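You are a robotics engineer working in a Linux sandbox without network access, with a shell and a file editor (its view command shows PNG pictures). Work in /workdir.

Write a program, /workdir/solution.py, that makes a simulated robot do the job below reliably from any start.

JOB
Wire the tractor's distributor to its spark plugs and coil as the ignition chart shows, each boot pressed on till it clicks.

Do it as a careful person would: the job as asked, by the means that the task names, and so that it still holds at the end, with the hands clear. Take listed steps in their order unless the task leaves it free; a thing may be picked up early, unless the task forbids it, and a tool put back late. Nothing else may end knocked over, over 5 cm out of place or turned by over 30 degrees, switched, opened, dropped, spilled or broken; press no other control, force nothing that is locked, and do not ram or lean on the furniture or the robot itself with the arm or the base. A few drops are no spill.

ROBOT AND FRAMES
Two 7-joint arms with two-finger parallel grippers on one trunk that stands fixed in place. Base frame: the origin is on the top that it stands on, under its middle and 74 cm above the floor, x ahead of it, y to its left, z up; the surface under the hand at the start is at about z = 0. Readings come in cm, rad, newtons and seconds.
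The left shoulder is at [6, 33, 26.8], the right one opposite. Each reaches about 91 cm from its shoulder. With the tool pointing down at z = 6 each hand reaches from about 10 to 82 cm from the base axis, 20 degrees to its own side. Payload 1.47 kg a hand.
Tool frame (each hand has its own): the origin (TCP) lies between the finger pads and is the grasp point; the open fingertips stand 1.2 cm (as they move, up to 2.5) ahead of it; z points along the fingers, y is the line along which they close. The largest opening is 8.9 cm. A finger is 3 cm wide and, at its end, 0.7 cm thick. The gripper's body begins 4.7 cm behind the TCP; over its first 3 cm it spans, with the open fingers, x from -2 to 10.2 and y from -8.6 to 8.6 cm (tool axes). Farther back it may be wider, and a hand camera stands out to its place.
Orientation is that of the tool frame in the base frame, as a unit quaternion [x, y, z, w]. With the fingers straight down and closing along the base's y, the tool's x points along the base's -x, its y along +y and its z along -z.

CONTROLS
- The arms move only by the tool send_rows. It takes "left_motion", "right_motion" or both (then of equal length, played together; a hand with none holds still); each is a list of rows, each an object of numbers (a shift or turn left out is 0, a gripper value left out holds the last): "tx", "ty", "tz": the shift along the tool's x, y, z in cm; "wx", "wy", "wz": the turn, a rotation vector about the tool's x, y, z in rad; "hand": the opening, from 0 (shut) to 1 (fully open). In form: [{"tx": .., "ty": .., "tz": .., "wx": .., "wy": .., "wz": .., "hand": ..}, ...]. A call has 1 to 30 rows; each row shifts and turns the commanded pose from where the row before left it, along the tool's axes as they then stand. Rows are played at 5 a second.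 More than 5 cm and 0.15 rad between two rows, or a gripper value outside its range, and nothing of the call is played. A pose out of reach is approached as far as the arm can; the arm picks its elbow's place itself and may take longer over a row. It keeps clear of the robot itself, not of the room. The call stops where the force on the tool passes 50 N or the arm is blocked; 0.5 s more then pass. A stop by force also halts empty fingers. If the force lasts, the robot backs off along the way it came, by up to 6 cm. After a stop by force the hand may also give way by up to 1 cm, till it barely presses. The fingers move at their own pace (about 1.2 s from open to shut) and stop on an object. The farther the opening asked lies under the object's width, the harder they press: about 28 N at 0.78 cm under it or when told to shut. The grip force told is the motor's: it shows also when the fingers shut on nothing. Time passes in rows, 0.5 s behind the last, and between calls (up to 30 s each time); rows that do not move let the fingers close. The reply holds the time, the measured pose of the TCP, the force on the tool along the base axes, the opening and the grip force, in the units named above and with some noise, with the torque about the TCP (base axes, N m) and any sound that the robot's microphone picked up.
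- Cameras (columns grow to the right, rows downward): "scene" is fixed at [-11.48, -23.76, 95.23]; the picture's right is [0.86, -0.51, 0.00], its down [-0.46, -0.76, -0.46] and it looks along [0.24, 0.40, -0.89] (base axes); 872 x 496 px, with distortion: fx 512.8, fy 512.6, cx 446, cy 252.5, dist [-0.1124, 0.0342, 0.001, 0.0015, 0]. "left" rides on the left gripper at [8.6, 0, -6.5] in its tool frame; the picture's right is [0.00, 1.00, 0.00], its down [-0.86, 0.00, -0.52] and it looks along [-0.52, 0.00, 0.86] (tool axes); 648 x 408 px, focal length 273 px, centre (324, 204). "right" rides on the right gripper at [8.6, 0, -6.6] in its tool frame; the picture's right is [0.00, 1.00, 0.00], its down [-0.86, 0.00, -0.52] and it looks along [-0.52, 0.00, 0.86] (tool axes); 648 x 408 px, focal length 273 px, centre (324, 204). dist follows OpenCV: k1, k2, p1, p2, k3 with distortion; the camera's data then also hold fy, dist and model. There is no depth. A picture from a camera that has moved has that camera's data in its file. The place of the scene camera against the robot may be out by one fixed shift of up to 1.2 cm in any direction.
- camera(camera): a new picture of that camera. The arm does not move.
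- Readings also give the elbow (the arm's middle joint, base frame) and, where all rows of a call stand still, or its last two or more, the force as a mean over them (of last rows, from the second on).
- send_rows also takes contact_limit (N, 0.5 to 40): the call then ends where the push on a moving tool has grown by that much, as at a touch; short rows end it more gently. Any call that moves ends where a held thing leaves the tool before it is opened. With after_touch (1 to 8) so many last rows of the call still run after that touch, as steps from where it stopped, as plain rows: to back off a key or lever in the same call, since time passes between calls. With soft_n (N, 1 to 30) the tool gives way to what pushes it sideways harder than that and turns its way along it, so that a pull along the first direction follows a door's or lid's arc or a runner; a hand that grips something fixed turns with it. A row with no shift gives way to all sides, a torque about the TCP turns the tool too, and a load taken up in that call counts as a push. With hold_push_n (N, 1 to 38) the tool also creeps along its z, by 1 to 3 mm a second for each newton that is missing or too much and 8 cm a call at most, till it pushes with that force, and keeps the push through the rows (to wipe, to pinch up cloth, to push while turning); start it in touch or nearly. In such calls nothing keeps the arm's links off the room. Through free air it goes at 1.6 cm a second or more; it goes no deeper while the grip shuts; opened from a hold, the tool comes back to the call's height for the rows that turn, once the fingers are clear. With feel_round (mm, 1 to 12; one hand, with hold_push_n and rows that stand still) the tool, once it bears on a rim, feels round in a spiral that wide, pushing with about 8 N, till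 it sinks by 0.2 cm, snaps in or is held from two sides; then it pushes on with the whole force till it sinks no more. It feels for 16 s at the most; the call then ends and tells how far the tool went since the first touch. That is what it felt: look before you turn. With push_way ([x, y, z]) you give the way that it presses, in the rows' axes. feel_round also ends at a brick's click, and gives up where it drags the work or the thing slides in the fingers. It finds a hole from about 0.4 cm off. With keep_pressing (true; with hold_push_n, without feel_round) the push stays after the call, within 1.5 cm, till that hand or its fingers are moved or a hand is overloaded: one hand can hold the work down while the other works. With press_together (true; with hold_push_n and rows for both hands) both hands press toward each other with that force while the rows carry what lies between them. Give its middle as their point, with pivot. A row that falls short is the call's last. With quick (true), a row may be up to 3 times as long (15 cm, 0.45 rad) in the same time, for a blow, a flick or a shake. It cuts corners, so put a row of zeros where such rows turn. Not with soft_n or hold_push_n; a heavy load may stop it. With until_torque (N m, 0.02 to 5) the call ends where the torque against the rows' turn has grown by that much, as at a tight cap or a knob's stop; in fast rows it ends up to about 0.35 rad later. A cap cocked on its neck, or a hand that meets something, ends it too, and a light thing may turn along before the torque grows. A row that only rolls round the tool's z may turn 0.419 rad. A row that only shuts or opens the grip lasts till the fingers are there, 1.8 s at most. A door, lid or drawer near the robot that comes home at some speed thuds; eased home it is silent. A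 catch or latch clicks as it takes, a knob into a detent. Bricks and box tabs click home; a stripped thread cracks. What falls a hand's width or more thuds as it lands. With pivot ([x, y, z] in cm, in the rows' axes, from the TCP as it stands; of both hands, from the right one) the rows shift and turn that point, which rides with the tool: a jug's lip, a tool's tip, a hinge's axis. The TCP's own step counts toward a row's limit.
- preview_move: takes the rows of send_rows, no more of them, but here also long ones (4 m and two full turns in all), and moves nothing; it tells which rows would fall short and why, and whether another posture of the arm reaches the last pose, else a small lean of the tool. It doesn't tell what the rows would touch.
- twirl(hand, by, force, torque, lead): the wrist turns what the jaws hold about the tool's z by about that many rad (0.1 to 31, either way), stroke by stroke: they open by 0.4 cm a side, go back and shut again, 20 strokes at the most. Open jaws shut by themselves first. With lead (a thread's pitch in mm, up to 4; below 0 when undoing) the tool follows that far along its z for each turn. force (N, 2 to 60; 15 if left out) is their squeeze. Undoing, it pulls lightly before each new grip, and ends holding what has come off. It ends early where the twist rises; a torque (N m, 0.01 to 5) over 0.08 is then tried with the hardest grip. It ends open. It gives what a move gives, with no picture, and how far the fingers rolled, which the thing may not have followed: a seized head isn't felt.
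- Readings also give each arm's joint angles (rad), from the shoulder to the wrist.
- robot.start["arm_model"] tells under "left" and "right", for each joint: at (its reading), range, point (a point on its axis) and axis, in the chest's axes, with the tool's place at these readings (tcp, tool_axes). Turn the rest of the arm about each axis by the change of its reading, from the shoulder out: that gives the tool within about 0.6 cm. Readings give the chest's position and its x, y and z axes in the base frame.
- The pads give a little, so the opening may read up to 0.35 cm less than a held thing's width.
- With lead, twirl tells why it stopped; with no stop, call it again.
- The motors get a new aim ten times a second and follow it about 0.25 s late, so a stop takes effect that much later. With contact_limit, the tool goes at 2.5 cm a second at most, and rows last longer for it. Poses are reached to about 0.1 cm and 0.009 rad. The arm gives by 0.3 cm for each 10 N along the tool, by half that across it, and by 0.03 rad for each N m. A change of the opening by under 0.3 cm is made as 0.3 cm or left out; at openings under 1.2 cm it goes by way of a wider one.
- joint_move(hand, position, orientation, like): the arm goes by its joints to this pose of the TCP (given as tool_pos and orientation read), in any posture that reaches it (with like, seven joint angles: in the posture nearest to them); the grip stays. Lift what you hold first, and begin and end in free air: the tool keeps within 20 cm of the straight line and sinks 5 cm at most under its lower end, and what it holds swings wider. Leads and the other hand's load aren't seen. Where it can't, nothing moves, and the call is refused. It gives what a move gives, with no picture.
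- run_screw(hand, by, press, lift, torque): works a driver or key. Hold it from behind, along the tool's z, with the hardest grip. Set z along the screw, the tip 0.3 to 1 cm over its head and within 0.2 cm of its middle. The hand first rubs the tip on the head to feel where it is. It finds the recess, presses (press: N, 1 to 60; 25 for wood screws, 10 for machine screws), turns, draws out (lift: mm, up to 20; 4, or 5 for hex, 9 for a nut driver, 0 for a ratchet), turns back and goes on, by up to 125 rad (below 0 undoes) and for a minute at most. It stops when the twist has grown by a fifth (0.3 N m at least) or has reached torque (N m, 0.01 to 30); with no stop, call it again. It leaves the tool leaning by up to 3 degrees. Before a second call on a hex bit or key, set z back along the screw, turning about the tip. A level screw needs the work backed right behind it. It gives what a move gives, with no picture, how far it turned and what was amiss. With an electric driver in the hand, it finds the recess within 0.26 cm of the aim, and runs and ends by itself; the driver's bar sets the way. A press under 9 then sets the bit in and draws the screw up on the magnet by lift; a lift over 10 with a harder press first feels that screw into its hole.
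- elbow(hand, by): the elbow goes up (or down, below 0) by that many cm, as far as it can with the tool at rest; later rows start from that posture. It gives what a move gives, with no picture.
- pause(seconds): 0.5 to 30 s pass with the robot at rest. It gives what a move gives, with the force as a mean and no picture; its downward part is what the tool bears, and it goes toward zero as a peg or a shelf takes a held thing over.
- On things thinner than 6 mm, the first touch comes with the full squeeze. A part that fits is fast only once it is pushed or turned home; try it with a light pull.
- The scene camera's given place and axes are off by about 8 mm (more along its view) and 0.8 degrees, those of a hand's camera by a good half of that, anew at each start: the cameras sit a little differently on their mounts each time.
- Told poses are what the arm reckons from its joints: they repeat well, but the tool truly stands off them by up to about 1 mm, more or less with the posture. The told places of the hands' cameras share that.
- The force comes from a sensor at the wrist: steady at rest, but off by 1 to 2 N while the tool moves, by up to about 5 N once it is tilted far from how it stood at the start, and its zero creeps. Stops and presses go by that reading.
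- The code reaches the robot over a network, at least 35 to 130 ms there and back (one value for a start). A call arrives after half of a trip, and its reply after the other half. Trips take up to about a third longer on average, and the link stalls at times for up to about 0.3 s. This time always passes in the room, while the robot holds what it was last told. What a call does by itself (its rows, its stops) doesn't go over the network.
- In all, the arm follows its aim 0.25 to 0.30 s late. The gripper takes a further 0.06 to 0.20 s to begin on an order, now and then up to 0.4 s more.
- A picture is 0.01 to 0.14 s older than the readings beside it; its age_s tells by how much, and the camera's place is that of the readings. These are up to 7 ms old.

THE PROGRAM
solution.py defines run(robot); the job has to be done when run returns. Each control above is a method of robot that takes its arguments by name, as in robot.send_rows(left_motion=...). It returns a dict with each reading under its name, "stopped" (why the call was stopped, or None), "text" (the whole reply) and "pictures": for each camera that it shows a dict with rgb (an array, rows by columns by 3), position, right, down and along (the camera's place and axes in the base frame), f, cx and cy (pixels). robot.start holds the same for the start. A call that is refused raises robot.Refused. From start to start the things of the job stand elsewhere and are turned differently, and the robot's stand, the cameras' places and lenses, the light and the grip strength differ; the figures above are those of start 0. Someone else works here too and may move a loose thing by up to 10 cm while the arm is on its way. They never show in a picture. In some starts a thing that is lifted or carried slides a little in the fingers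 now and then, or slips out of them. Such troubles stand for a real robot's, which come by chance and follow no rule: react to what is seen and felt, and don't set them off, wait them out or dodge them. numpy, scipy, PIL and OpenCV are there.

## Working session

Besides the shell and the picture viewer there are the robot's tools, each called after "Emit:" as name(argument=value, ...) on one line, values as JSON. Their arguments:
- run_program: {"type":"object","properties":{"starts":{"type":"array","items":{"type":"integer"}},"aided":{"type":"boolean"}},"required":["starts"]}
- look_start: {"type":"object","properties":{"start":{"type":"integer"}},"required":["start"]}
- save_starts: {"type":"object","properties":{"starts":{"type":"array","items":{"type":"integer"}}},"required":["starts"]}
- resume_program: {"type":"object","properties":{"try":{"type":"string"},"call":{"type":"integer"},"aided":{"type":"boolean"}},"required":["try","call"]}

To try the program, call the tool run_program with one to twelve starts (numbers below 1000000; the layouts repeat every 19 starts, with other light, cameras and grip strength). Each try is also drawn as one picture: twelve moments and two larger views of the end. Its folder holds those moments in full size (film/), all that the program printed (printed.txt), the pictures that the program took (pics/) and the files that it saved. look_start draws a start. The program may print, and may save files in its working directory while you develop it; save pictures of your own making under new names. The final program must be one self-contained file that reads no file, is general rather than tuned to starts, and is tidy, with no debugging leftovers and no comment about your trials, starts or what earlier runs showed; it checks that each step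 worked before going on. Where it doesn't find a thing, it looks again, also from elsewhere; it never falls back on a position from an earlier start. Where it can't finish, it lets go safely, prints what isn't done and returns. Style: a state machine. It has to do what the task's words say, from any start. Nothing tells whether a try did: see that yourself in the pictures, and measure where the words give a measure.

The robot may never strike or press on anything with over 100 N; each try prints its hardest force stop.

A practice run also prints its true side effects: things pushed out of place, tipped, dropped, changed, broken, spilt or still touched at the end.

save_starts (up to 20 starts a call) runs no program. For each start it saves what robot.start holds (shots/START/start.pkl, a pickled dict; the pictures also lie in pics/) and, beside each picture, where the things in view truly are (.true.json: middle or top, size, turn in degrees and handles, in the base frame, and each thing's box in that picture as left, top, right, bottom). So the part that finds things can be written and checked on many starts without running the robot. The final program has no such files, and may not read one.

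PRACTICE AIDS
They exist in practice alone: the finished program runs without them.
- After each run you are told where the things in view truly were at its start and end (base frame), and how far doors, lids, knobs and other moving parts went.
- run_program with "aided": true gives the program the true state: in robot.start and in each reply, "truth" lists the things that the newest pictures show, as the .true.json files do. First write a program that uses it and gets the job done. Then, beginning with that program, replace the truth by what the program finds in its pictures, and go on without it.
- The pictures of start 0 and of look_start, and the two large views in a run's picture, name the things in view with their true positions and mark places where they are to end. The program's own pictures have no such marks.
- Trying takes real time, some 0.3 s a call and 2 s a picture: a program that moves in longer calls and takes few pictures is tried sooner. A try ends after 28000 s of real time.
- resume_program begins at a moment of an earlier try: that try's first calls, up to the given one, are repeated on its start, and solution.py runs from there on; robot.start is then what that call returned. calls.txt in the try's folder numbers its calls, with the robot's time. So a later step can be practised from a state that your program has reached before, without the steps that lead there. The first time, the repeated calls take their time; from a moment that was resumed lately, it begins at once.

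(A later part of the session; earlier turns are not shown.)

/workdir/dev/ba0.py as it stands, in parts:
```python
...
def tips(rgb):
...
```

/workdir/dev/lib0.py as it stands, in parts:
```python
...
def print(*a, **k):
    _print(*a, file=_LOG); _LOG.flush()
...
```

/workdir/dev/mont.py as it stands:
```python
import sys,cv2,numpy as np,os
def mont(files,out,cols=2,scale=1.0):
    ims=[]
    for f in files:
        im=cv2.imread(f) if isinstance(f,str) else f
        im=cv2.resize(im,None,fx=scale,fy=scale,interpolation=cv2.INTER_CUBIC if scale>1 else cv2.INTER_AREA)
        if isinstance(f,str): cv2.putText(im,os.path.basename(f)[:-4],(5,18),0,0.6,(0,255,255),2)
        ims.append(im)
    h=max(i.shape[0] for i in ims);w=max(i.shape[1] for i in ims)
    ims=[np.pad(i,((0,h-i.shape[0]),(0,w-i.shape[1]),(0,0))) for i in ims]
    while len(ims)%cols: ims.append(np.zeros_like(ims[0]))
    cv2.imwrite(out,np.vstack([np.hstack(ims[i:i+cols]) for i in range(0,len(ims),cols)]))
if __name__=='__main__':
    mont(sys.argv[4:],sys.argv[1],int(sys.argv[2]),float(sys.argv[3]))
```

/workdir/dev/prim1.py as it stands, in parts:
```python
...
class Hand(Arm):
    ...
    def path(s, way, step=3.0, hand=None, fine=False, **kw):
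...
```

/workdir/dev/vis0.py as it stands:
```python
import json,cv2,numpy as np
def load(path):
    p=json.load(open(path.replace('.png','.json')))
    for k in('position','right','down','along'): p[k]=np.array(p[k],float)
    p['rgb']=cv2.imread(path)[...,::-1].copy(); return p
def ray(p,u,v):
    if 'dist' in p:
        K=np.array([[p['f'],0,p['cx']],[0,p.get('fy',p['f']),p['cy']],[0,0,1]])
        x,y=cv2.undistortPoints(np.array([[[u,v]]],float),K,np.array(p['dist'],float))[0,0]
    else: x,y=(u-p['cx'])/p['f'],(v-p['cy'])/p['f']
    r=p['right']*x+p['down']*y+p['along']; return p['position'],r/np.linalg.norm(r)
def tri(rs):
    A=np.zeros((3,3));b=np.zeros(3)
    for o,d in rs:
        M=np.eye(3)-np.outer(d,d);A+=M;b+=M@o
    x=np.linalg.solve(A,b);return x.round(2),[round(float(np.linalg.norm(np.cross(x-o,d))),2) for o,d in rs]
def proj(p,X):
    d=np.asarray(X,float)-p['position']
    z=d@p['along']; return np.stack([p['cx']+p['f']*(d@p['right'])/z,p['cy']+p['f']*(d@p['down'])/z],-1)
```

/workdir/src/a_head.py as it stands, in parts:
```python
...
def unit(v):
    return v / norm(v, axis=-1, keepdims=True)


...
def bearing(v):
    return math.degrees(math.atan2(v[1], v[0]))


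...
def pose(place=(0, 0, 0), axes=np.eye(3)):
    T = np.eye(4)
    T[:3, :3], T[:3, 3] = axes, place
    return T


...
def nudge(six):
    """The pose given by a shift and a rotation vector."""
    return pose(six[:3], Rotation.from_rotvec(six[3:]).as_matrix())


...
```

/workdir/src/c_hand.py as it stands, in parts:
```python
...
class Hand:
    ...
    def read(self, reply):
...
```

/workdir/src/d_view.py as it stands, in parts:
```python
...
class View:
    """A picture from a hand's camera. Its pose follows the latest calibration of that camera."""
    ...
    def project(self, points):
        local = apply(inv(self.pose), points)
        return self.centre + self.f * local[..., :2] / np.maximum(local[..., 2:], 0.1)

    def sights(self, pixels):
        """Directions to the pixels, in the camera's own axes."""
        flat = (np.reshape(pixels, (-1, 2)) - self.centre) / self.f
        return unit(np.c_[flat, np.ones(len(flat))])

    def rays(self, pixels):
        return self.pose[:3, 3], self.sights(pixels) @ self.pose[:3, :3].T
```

View /workdir/v/a.png

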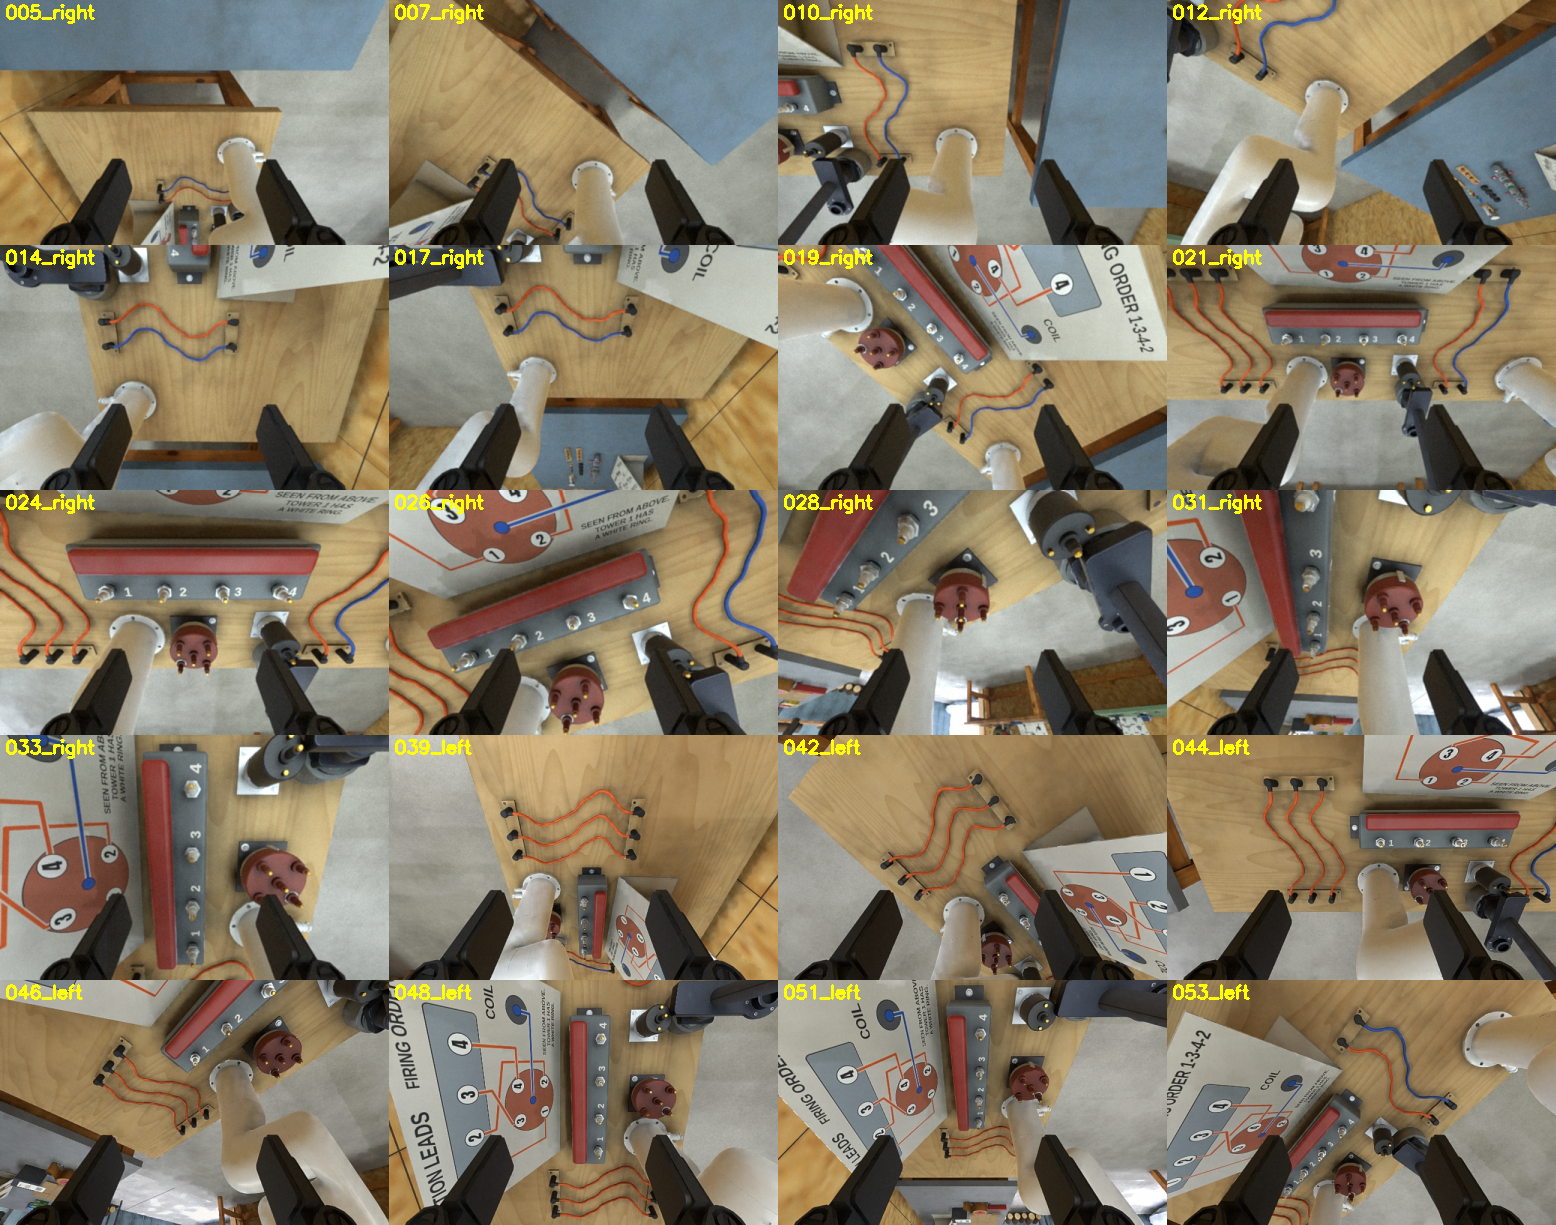

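```bash
cd /workdir; cat > dev/off.py <<'E'
import sys,glob,json,pickle,time
for f in sorted(glob.glob('/workdir/src/*.py')): exec(compile(open(f).read(),f,'exec'))
sys.path.insert(0,'/workdir/dev')
from mont import mont
np.set_printoptions(precision=2,suppress=True,linewidth=190)
class H:
    def __init__(s,side): s.side=side; s.correction=np.eye(4); s.views=[]
def loadview(h,f):
    p=json.load(open(f.replace('.png','.json'))); p['rgb']=cv2.imread(f)[...,::-1]; v=View(h,p); v.name=f.split('/')[-1][:-4]; return v
def loadrun(d):
    hs={k:H(k) for k in('left','right')}
    for k,h in hs.items(): h.views=[loadview(h,f) for f in sorted(glob.glob(f'{d}/pics/*{k}.png'))]
    return hs
TIPS=dict(T1=(4.38,22.62,9.8),T3=(9.62,22.62,9.8),T4=(9.62,17.38,9.8),T2=(4.38,17.38,9.8),TC=(7,20,9.8),CO=(9,3,11.3),P1=(20.2,33.5,10.05),P2=(20.2,24.5,10.05),P3=(20.2,15.5,10.05),P4=(20.2,6.5,10.05))
TT=np.array(list(TIPS.values()))
S23=[24,27,36,31,26,29,32,33,35,39]
E
cat > /tmp/t1.py <<'E'
exec(open('/workdir/dev/off.py').read())
from ba0 import tips
def feats(v):
    if not hasattr(v,'ft'):
        g=cv2.cvtColor(v.rgb,cv2.COLOR_RGB2GRAY)
        k,d=cv2.SIFT_create(1500,contrastThreshold=0.02,enable_precise_upscale=True).detectAndCompute(g,None)
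        v.ft=np.array([p.pt for p in k]),d
    return v.ft
def matches(a,b):
    (pa,da),(pb,db)=feats(a),feats(b)
    m=[(x.queryIdx,x.trainIdx) for x,y in cv2.BFMatcher().knnMatch(da,db,k=2) if x.distance<0.75*y.distance]
    m=np.array(m).reshape(-1,2); pa,pb=pa[m[:,0]],pb[m[:,1]]; k=norm(pa-pb,axis=1)>3
    return pa[k],pb[k]
def cross(oa,ra,ob,rb):
    n=np.cross(ra,rb); d=ob-oa; nn=(n*n).sum(-1)+1e-12
    ta=(np.cross(d,rb)*n).sum(-1)/nn; tb=(np.cross(d,ra)*n).sum(-1)/nn
    miss=(d*n).sum(-1)/np.sqrt(nn)
    return (oa+ra*ta[...,None]+ob+rb*tb[...,None])/2, miss/np.hypot(ta,tb), np.minimum(ta,tb)
def calib(h,views,extra=()):
    M=[(a,b,*matches(a,b)) for a,b in itertools.combinations(views,2)]
    A=np.concatenate([[a.told]*len(pa) for a,b,pa,pb in M if len(pa)]);B=np.concatenate([[b.told]*len(pa) for a,b,pa,pb in M if len(pa)])
    sa=np.concatenate([a.sights(pa) for a,b,pa,pb in M]);sb=np.concatenate([b.sights(pb) for a,b,pa,pb in M])
    def geo(c,k):
        C=nudge(c);a=A[k]@C;b=B[k]@C
        return cross(a[:,:3,3],np.einsum('nij,nj->ni',a[:,:3,:3],sa[k]),b[:,:3,3],np.einsum('nij,nj->ni',b[:,:3,:3],sb[k]))
    c=np.zeros(6)
    for gate in (12,4,1.5):
        X,e,t=geo(c,slice(None)); k=(np.abs(e)*273<gate)&(t>8)&(t<70)&(X[:,2]>-3)
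        s=least_squares(lambda c:np.r_[geo(c,k)[1]*273,c[:3]/2,c[3:]/0.04],c,loss='soft_l1',f_scale=gate/5,x_scale=[1,1,1,.02,.02,.02]); c=s.x
    h.correction=nudge(c)
    return c,k.sum(),np.median(np.abs(s.fun)),X[k]
def tiperr(views):
    out=[]
    for P in TT:
        A=np.zeros((3,3));b=np.zeros(3);n=0
        for v in views:
            if not hasattr(v,'tp'): v.tp=tips(v.rgb)
            d=norm(v.tp[:,:2]-v.project(P),axis=1)
            if len(d) and d.min()<4:
                o,r=v.rays(v.tp[d.argmin(),:2]); r=r[0]; W=(np.eye(3)-np.outer(r,r))/norm(P-o)**2; A+=W;b+=W@o;n+=1
        out.append(np.linalg.solve(A,b)-P if n>=3 else [np.nan]*3)
    return np.array(out)
if __name__=='__main__':
  for s in S23:
    hs=loadrun(f'/workdir/runs/023_start{s}')
    for h in hs.values():
        t=time.time();c,n,r,X=calib(h,h.views[1:]); e=tiperr(h.views[1:])
        print(s,h.side,c[:3],np.degrees(c[3:]),n,'%.2f'%r,'| mean',np.nanmean(e,0),'max',np.nanmax(np.abs(e),0),np.isnan(e[:,0]).sum(),'%.1fs'%(time.time()-t))
E
python3 /tmp/t1.py
```

```text
24 left [0.43 0.27 0.6 ] [-0.13 -0.48  0.25] 1059 0.18 | mean [-0.13  0.09  0.02] max [0.23 0.16 0.12] 0 1.7s
24 right [ 0.13 -0.26 -0.  ] [-0.31 -0.26 -0.31] 1197 0.23 | mean [-0.02  0.13 -0.12] max [0.06 0.18 0.28] 0 2.1s
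27 left [ 0.4   0.14 -0.27] [0.11 0.15 0.17] 916 0.23 | mean [-0.11 -0.02  0.05] max [0.18 0.06 0.15] 0 1.3s
27 right [-0.16 -0.08  0.19] [-0.45 -0.27 -0.14] 866 0.23 | mean [-0.15 -0.02 -0.09] max [0.2  0.08 0.16] 0 1.7s
36 left [ 0.25  0.07 -0.3 ] [-0.17 -0.28 -0.01] 1309 0.19 | mean [ 0.1   0.09 -0.02] max [0.16 0.15 0.12] 0 1.5s
36 right [-0.26  0.29 -0.92] [-0.01  0.48  0.45] 780 0.20 | mean [0.02 0.06 0.02] max [0.06 0.13 0.13] 0 1.2s
31 left [-0.36 -0.02 -0.35] [-0.58  0.01  1.2 ] 1227 0.21 | mean [ 0.11 -0.06 -0.06] max [0.17 0.11 0.13] 0 1.6s
31 right [-0.38 -0.78  0.73] [ 0.38 -0.02  0.04] 1341 0.22 | mean [ 0.07 -0.03  0.04] max [0.14 0.13 0.22] 0 1.9s
26 left [-0.05  0.03  0.07] [-0.05 -0.06  0.12] 1302 0.22 | mean [-0.08 -0.02 -0.08] max [0.15 0.06 0.17] 0 1.7s
26 right [0.11 0.01 0.1 ] [-0.28  0.24  0.16] 735 0.19 | mean [-0.07  0.01 -0.06] max [0.12 0.05 0.15] 0 1.5s
29 left [-0.6  -0.38  1.49] [-0.32  0.48 -0.56] 1365 0.23 | mean [-0.07 -0.08 -0.05] max [0.14 0.13 0.14] 0 1.7s
29 right [ 0.01 -0.31 -0.18] [-0.12 -0.31  0.34] 744 0.25 | mean [ 0.01 -0.07 -0.12] max [0.06 0.12 0.2 ] 0 1.3s
32 left [-0.18 -0.72 -0.13] [-0.28 -0.   -0.08] 1315 0.21 | mean [-0.11 -0.06 -0.07] max [0.16 0.11 0.14] 0 1.6s
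32 right [ 0.19  0.59 -0.12] [-0.1  -0.23  0.26] 1022 0.19 | mean [-0.09 -0.04  0.02] max [0.12 0.08 0.13] 0 1.9s
33 left [-0.59  0.01  0.83] [-0.22  0.28 -0.24] 1262 0.23 | mean [-0.06  0.02 -0.12] max [0.16 0.1  0.21] 0 1.8s
33 right [0.09 0.54 0.36] [ 0.18  0.05 -0.27] 827 0.21 | mean [-0.09 -0.   -0.05] max [0.12 0.04 0.12] 0 1.6s
35 left [ 0.35 -0.28  0.32] [0.12 0.19 0.02] 1187 0.25 | mean [-0.02  0.04  0.02] max [0.07 0.1  0.09] 0 1.9s
35 right [ 0.21 -0.27 -0.55] [0.21 0.21 0.3 ] 998 0.23 | mean [-0.07  0.01 -0.05] max [0.09 0.05 0.14] 0 2.1s
39 left [ 0.15  0.22 -0.04] [ 0.27 -0.25  0.1 ] 1261 0.19 | mean [-0.02  0.09 -0.05] max [0.08 0.12 0.09] 0 1.8s
39 right [0.75 0.25 0.65] [ 0.06 -0.22  0.64] 623 0.34 | mean [-0.14  0.14 -0.15] max [0.21 0.24 0.27] 0 1.2s
```

```bash
cd /workdir; cat > /tmp/t2.py <<'E'
exec(open('/tmp/t1.py').read().split("if __name__")[0])
def cloud(views):
    out=[]
    for a,b in itertools.combinations(views,2):
        pa,pb=matches(a,b)
        if len(pa)<1: continue
        (oa,ra),(ob,rb)=a.rays(pa),b.rays(pb)
        X,e,t=cross(oa,ra,ob,rb); out.append(X[(np.abs(e)*273<1)&(t>8)&(t<80)&((ra*rb).sum(1)<0.99)])
    return np.concatenate(out)
def find_chart(X):
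    X=X[(X[:,2]>3)&(X[:,2]<45)]
    rng=np.random.default_rng(0); tri=X[rng.integers(len(X),size=(3000,3))]
    n=unit(np.cross(tri[:,1]-tri[:,0],tri[:,2]-tri[:,0])+1e-9); n*=np.sign(n[:,2:])
    on=np.abs(X@n.T-(n*tri[:,0]).sum(1))<0.4
    best=(on.sum(0)*((n[:,2]>0.1)&(n[:,2]<0.7))).argmax(); F=X[on[:,best]]
    n=np.linalg.svd(F-F.mean(0),full_matrices=False)[2][2]; n*=np.sign(n[2])
    along=unit(np.cross([0,0,1],n)); up=np.cross(n,along)
    u=(F-F.mean(0))@along; w=(F-F.mean(0))@up
    return F,n,along,F.mean(0)+along*(u.max()+u.min())/2+up*w.max(),np.sort(u)[[0,2,-3,-1]],np.sort(F[:,2])[[-3,-1]]
for s in S23:
    hs=loadrun(f'/workdir/runs/023_start{s}'); V=[]
    for h in hs.values():
        vs=h.views[0:9]; c,n,r,X=calib(h,vs); V+=vs; e=tiperr(h.views[1:])
        print('   ',h.side,n,'mean',np.nanmean(e,0),'max',np.nanmax(np.abs(e),0))
    X=cloud(V); F,n,al,top,u,z=find_chart(X)
    tr=[t for t in pickle.load(open(f'/workdir/runs/023_start{s}/truth.pkl','rb')) if 'chart' in t['name']][0]
    print(s,len(X),len(F),'slope %.1f yaw %.1f'%(np.degrees(np.arccos(n[2])),bearing(al)),top,u,z,'true',tr['centre'],tr['yaw'])
E
python3 /tmp/t2.py
```

```text
    left 464 mean [-0.14  0.06 -0.04] max [0.23 0.12 0.13]
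    right 418 mean [-0.03  0.16 -0.01] max [0.1  0.23 0.18]
24 861 288 slope 60.9 yaw -92.3 [44.18  9.56 25.6 ] [-19.67 -19.2   14.21  22.07] [25.56 25.6 ] true [39.9, 16.2, 13.3] -93.0
    left 373 mean [-0.16 -0.04  0.13] max [0.2  0.18 0.26]
    right 442 mean [-0.13 -0.04 -0.17] max [0.16 0.06 0.25]
27 1095 325 slope 59.9 yaw -97.3 [50.91  8.51 20.7 ] [-24.96 -22.14  10.46  11.05] [20.59 20.69] true [49.2, 10.0, 13.3] -97.0
    left 505 mean [0.03 0.05 0.03] max [0.06 0.11 0.11]
    right 303 mean [ 0.01  0.05 -0.04] max [0.06 0.12 0.19]
36 1020 357 slope 60.2 yaw -106.1 [50.13 14.34 25.4 ] [-28.37 -23.11  10.67  10.75] [25.36 25.45] true [45.6, 15.6, 13.3] -106.0
    left 514 mean [ 0.02 -0.09  0.12] max [0.05 0.15 0.21]
    right 540 mean [ 0.05 -0.09 -0.11] max [0.1  0.19 0.21]
31 1093 386 slope 60.1 yaw -92.4 [47.14 17.38 25.79] [-20.88 -20.37  13.08  13.29] [25.52 25.68] true [42.3, 20.2, 13.3] -93.0
    left 615 mean [-0.11 -0.04 -0.06] max [0.16 0.08 0.17]
    right 344 mean [-0.09  0.01  0.01] max [0.15 0.07 0.13]
26 1126 176 slope 60.6 yaw -88.7 [56.21 29.65 26.82] [-20.58 -14.6   12.39  12.65] [25.37 26.81] true [50.9, 32.2, 13.3] -88.0
    left 678 mean [-0.12 -0.09  0.05] max [0.21 0.15 0.13]
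    right 278 mean [-0.01 -0.08 -0.1 ] max [0.05 0.14 0.18]
29 1115 347 slope 59.9 yaw -85.0 [53.63 24.71 25.8 ] [-19.89 -19.8   11.28  13.25] [25.53 25.79] true [48.6, 27.1, 13.3] -85.0
    left 660 mean [-0.12 -0.06 -0.01] max [0.16 0.14 0.1 ]
    right 378 mean [-0.1  -0.04 -0.  ] max [0.13 0.09 0.12]
32 1266 412 slope 59.8 yaw -88.5 [52.33 18.6  25.52] [-25.16 -24.35  11.85  13.56] [25.31 25.58] true [47.5, 19.7, 13.3] -89.0
    left 597 mean [-0.07  0.01 -0.05] max [0.17 0.09 0.16]
    right 318 mean [-0.14 -0.03 -0.11] max [0.25 0.14 0.19]
33 1164 247 slope 59.9 yaw -80.4 [57.94 24.66 25.06] [-21.62 -19.66  11.31  13.8 ] [24.74 25.06] true [52.9, 27.6, 13.3] -80.0
    left 553 mean [-0.06  0.03  0.11] max [0.09 0.09 0.17]
    right 394 mean [-0.08 -0.01 -0.06] max [0.13 0.07 0.16]
35 1168 302 slope 60.3 yaw -104.3 [55.96 21.32 25.47] [-21.94 -21.48  10.68  13.53] [25.47 25.47] true [52.1, 25.0, 13.3] -103.0
    left 513 mean [-0.04  0.08 -0.02] max [0.06 0.11 0.08]
    right 251 mean [-0.13  0.15 -0.26] max [0.19 0.23 0.32]
39 943 270 slope 60.1 yaw -96.5 [48.09  8.27 25.56] [-20.86 -16.65  24.51  30.21] [25.54 25.59] true [44.5, 20.2, 13.3] -96.0
```

```bash
cd /workdir; cat > /tmp/t3.py <<'E'
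exec(open('/tmp/t1.py').read().split("if __name__")[0])
cs={}
for s in S23:
    hs=loadrun(f'/workdir/runs/023_start{s}')
    for h in hs.values(): cs[s,h.side]=calib(h,h.views[1:])[0]
pickle.dump(cs,open('/tmp/cs.pkl','wb'))
ims=[];i2=[]
for s in S23:
    hs=loadrun(f'/workdir/runs/023_start{s}')
    for h in hs.values():
        h.correction=nudge(cs[s,h.side]); v=h.views[8] if h.side=='right' else h.views[7]
        def c(P): u,w=np.round(v.project(P)).astype(int); return v.rgb[w,u].tolist()
        print(s,h.side,'boot',c((33.5,-16,2.5)),'orange',c((30.8,-10,3.7)),'blue',c((30.8,-16,3.7)),'wood',c((20,-24,0)),'cover',c((25,15,9)))
    h=hs['left']
    for v in h.views[9:14]:
        if s in (24,29,33):
            u,w=np.round(v.project((7,20,8))).astype(int); ims.append(np.pad(v.rgb,((60,60),(60,60),(0,0)))[w:w+120,u:u+120,::-1].copy())
mont(ims,'/workdir/v/a.png',5,2.5)
E
python3 /tmp/t3.py
```

```text
24 left boot [44, 43, 42] orange [181, 82, 43] blue [52, 82, 139] wood [150, 120, 78] cover [137, 72, 69]
24 right boot [31, 31, 28] orange [192, 101, 56] blue [93, 95, 131] wood [169, 147, 102] cover [155, 99, 98]
27 left boot [36, 38, 40] orange [155, 70, 37] blue [47, 78, 141] wood [130, 110, 76] cover [115, 59, 58]
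27 right boot [27, 25, 23] orange [193, 89, 49] blue [49, 83, 151] wood [163, 139, 98] cover [148, 91, 91]
36 left boot [43, 43, 43] orange [192, 86, 46] blue [52, 79, 139] wood [153, 125, 86] cover [132, 66, 63]
36 right boot [29, 24, 19] orange [208, 90, 50] blue [64, 90, 156] wood [182, 143, 96] cover [163, 90, 88]
31 left boot [44, 46, 48] orange [177, 82, 45] blue [47, 68, 125] wood [146, 123, 89] cover [133, 72, 73]
31 right boot [28, 25, 25] orange [175, 77, 41] blue [52, 80, 146] wood [161, 134, 96] cover [148, 91, 94]
26 left boot [56, 52, 47] orange [210, 94, 46] blue [63, 84, 135] wood [181, 138, 85] cover [166, 78, 68]
26 right boot [34, 27, 21] orange [240, 103, 53] blue [63, 97, 159] wood [213, 170, 112] cover [187, 109, 101]
29 left boot [35, 35, 35] orange [151, 70, 38] blue [43, 64, 113] wood [124, 98, 65] cover [120, 60, 57]
29 right boot [22, 20, 16] orange [163, 72, 36] blue [38, 65, 117] wood [135, 111, 75] cover [127, 74, 73]
32 left boot [46, 47, 49] orange [175, 81, 44] blue [55, 84, 153] wood [147, 117, 78] cover [142, 73, 71]
32 right boot [23, 22, 19] orange [170, 79, 42] blue [51, 79, 146] wood [154, 129, 90] cover [149, 90, 92]
33 left boot [44, 42, 41] orange [179, 79, 40] blue [55, 81, 141] wood [151, 120, 79] cover [139, 67, 62]
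33 right boot [31, 27, 23] orange [201, 91, 48] blue [54, 85, 150] wood [162, 137, 94] cover [158, 96, 95]
35 left boot [46, 46, 45] orange [187, 78, 41] blue [56, 86, 147] wood [154, 120, 79] cover [146, 72, 67]
35 right boot [26, 22, 18] orange [166, 72, 35] blue [46, 75, 137] wood [143, 119, 79] cover [145, 85, 87]
39 left boot [39, 41, 42] orange [181, 85, 49] blue [51, 81, 147] wood [143, 123, 87] cover [127, 68, 67]
39 right boot [24, 24, 22] orange [153, 93, 57] blue [78, 87, 113] wood [155, 132, 93] cover [139, 82, 80]
```

View /workdir/v/a.png

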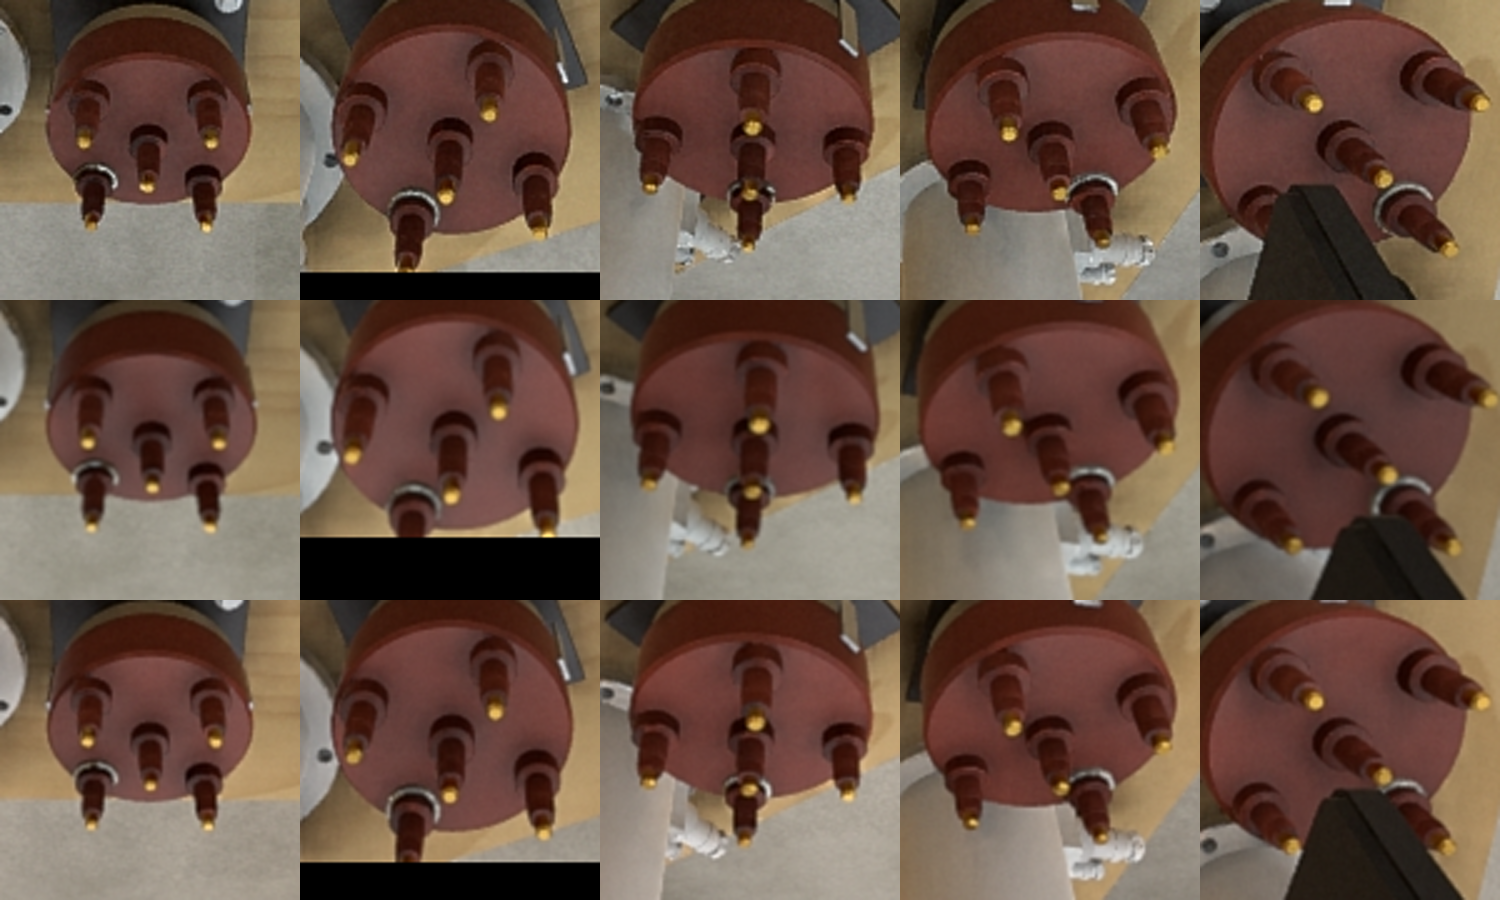

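```bash
cd /workdir; cat > /tmp/t4.py <<'E'
exec(open('/workdir/dev/off.py').read())
cs=pickle.load(open('/tmp/cs.pkl','rb'))
def sample(v,P):
    uv=v.project(P).astype(np.float32).reshape(-1,P.shape[-2],2)
    return cv2.remap(v.rgb,uv[...,0],uv[...,1],cv2.INTER_LINEAR).reshape(P.shape).astype(float)
ims=[]
for s in (24,29,39):
    hs=loadrun(f'/workdir/runs/023_start{s}')
    for h in hs.values(): h.correction=nudge(cs[s,h.side])
    V=hs['left'].views[9:14]+hs['right'].views[9:14]
    if s==29:
      for dz in np.arange(-4,-2.3,0.2):
        row=[]
        for r in np.arange(0.8,1.31,0.1):
            val=[]
            for v in V:
                a=np.radians(bearing(v.pose[:3,3]-TT[0])+np.linspace(-60,60,13))
                c=sample(v,TT[0]+[-0.03,-0.07,-0.05]+np.c_[r*np.cos(a),r*np.sin(a),dz+0*a]); val.append(np.median(c[:,1]))
            row.append(np.median(val))
        print('%.1f'%dz,np.array(row))
    gx,gy=np.meshgrid(np.arange(17,24,0.1),np.arange(0,38,0.1),indexing='ij')
    P=np.stack([gx,gy,gx*0+6.3],-1)
    S=np.array([sample(v,P) for v in V]); S[S.sum(-1)==0]=np.nan
    ims.append(np.nan_to_num(np.nanmedian(S,0)).astype('uint8')[...,::-1].copy())
    ims.append(np.nan_to_num(np.nanpercentile(S,30,axis=0)).astype('uint8')[...,::-1].copy())
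mont(ims,'/workdir/v/a.png',1,2.5)
E
python3 /tmp/t4.py 2>/dev/null
```

```text
-4.0 [54.  54.5 54.5 53.5 54.  54.5]
-3.8 [53.5 53.  54.  54.5 55.  54.5]
-3.6 [52.5 53.5 52.5 53.  54.  54.5]
-3.4 [51.  52.  53.  53.  52.5 53. ]
-3.2 [49.5 51.  51.5 52.5 52.5 51.5]
-3.0 [61.  51.5 51.5 54.5 54.5 53.5]
-2.8 [85.5 78.  54.5 53.  53.  55. ]
-2.6 [58.  90.5 92.5 76.5 55.5 54. ]
-2.4 [25.  33.  64.  90.5 85.5 67. ]
```

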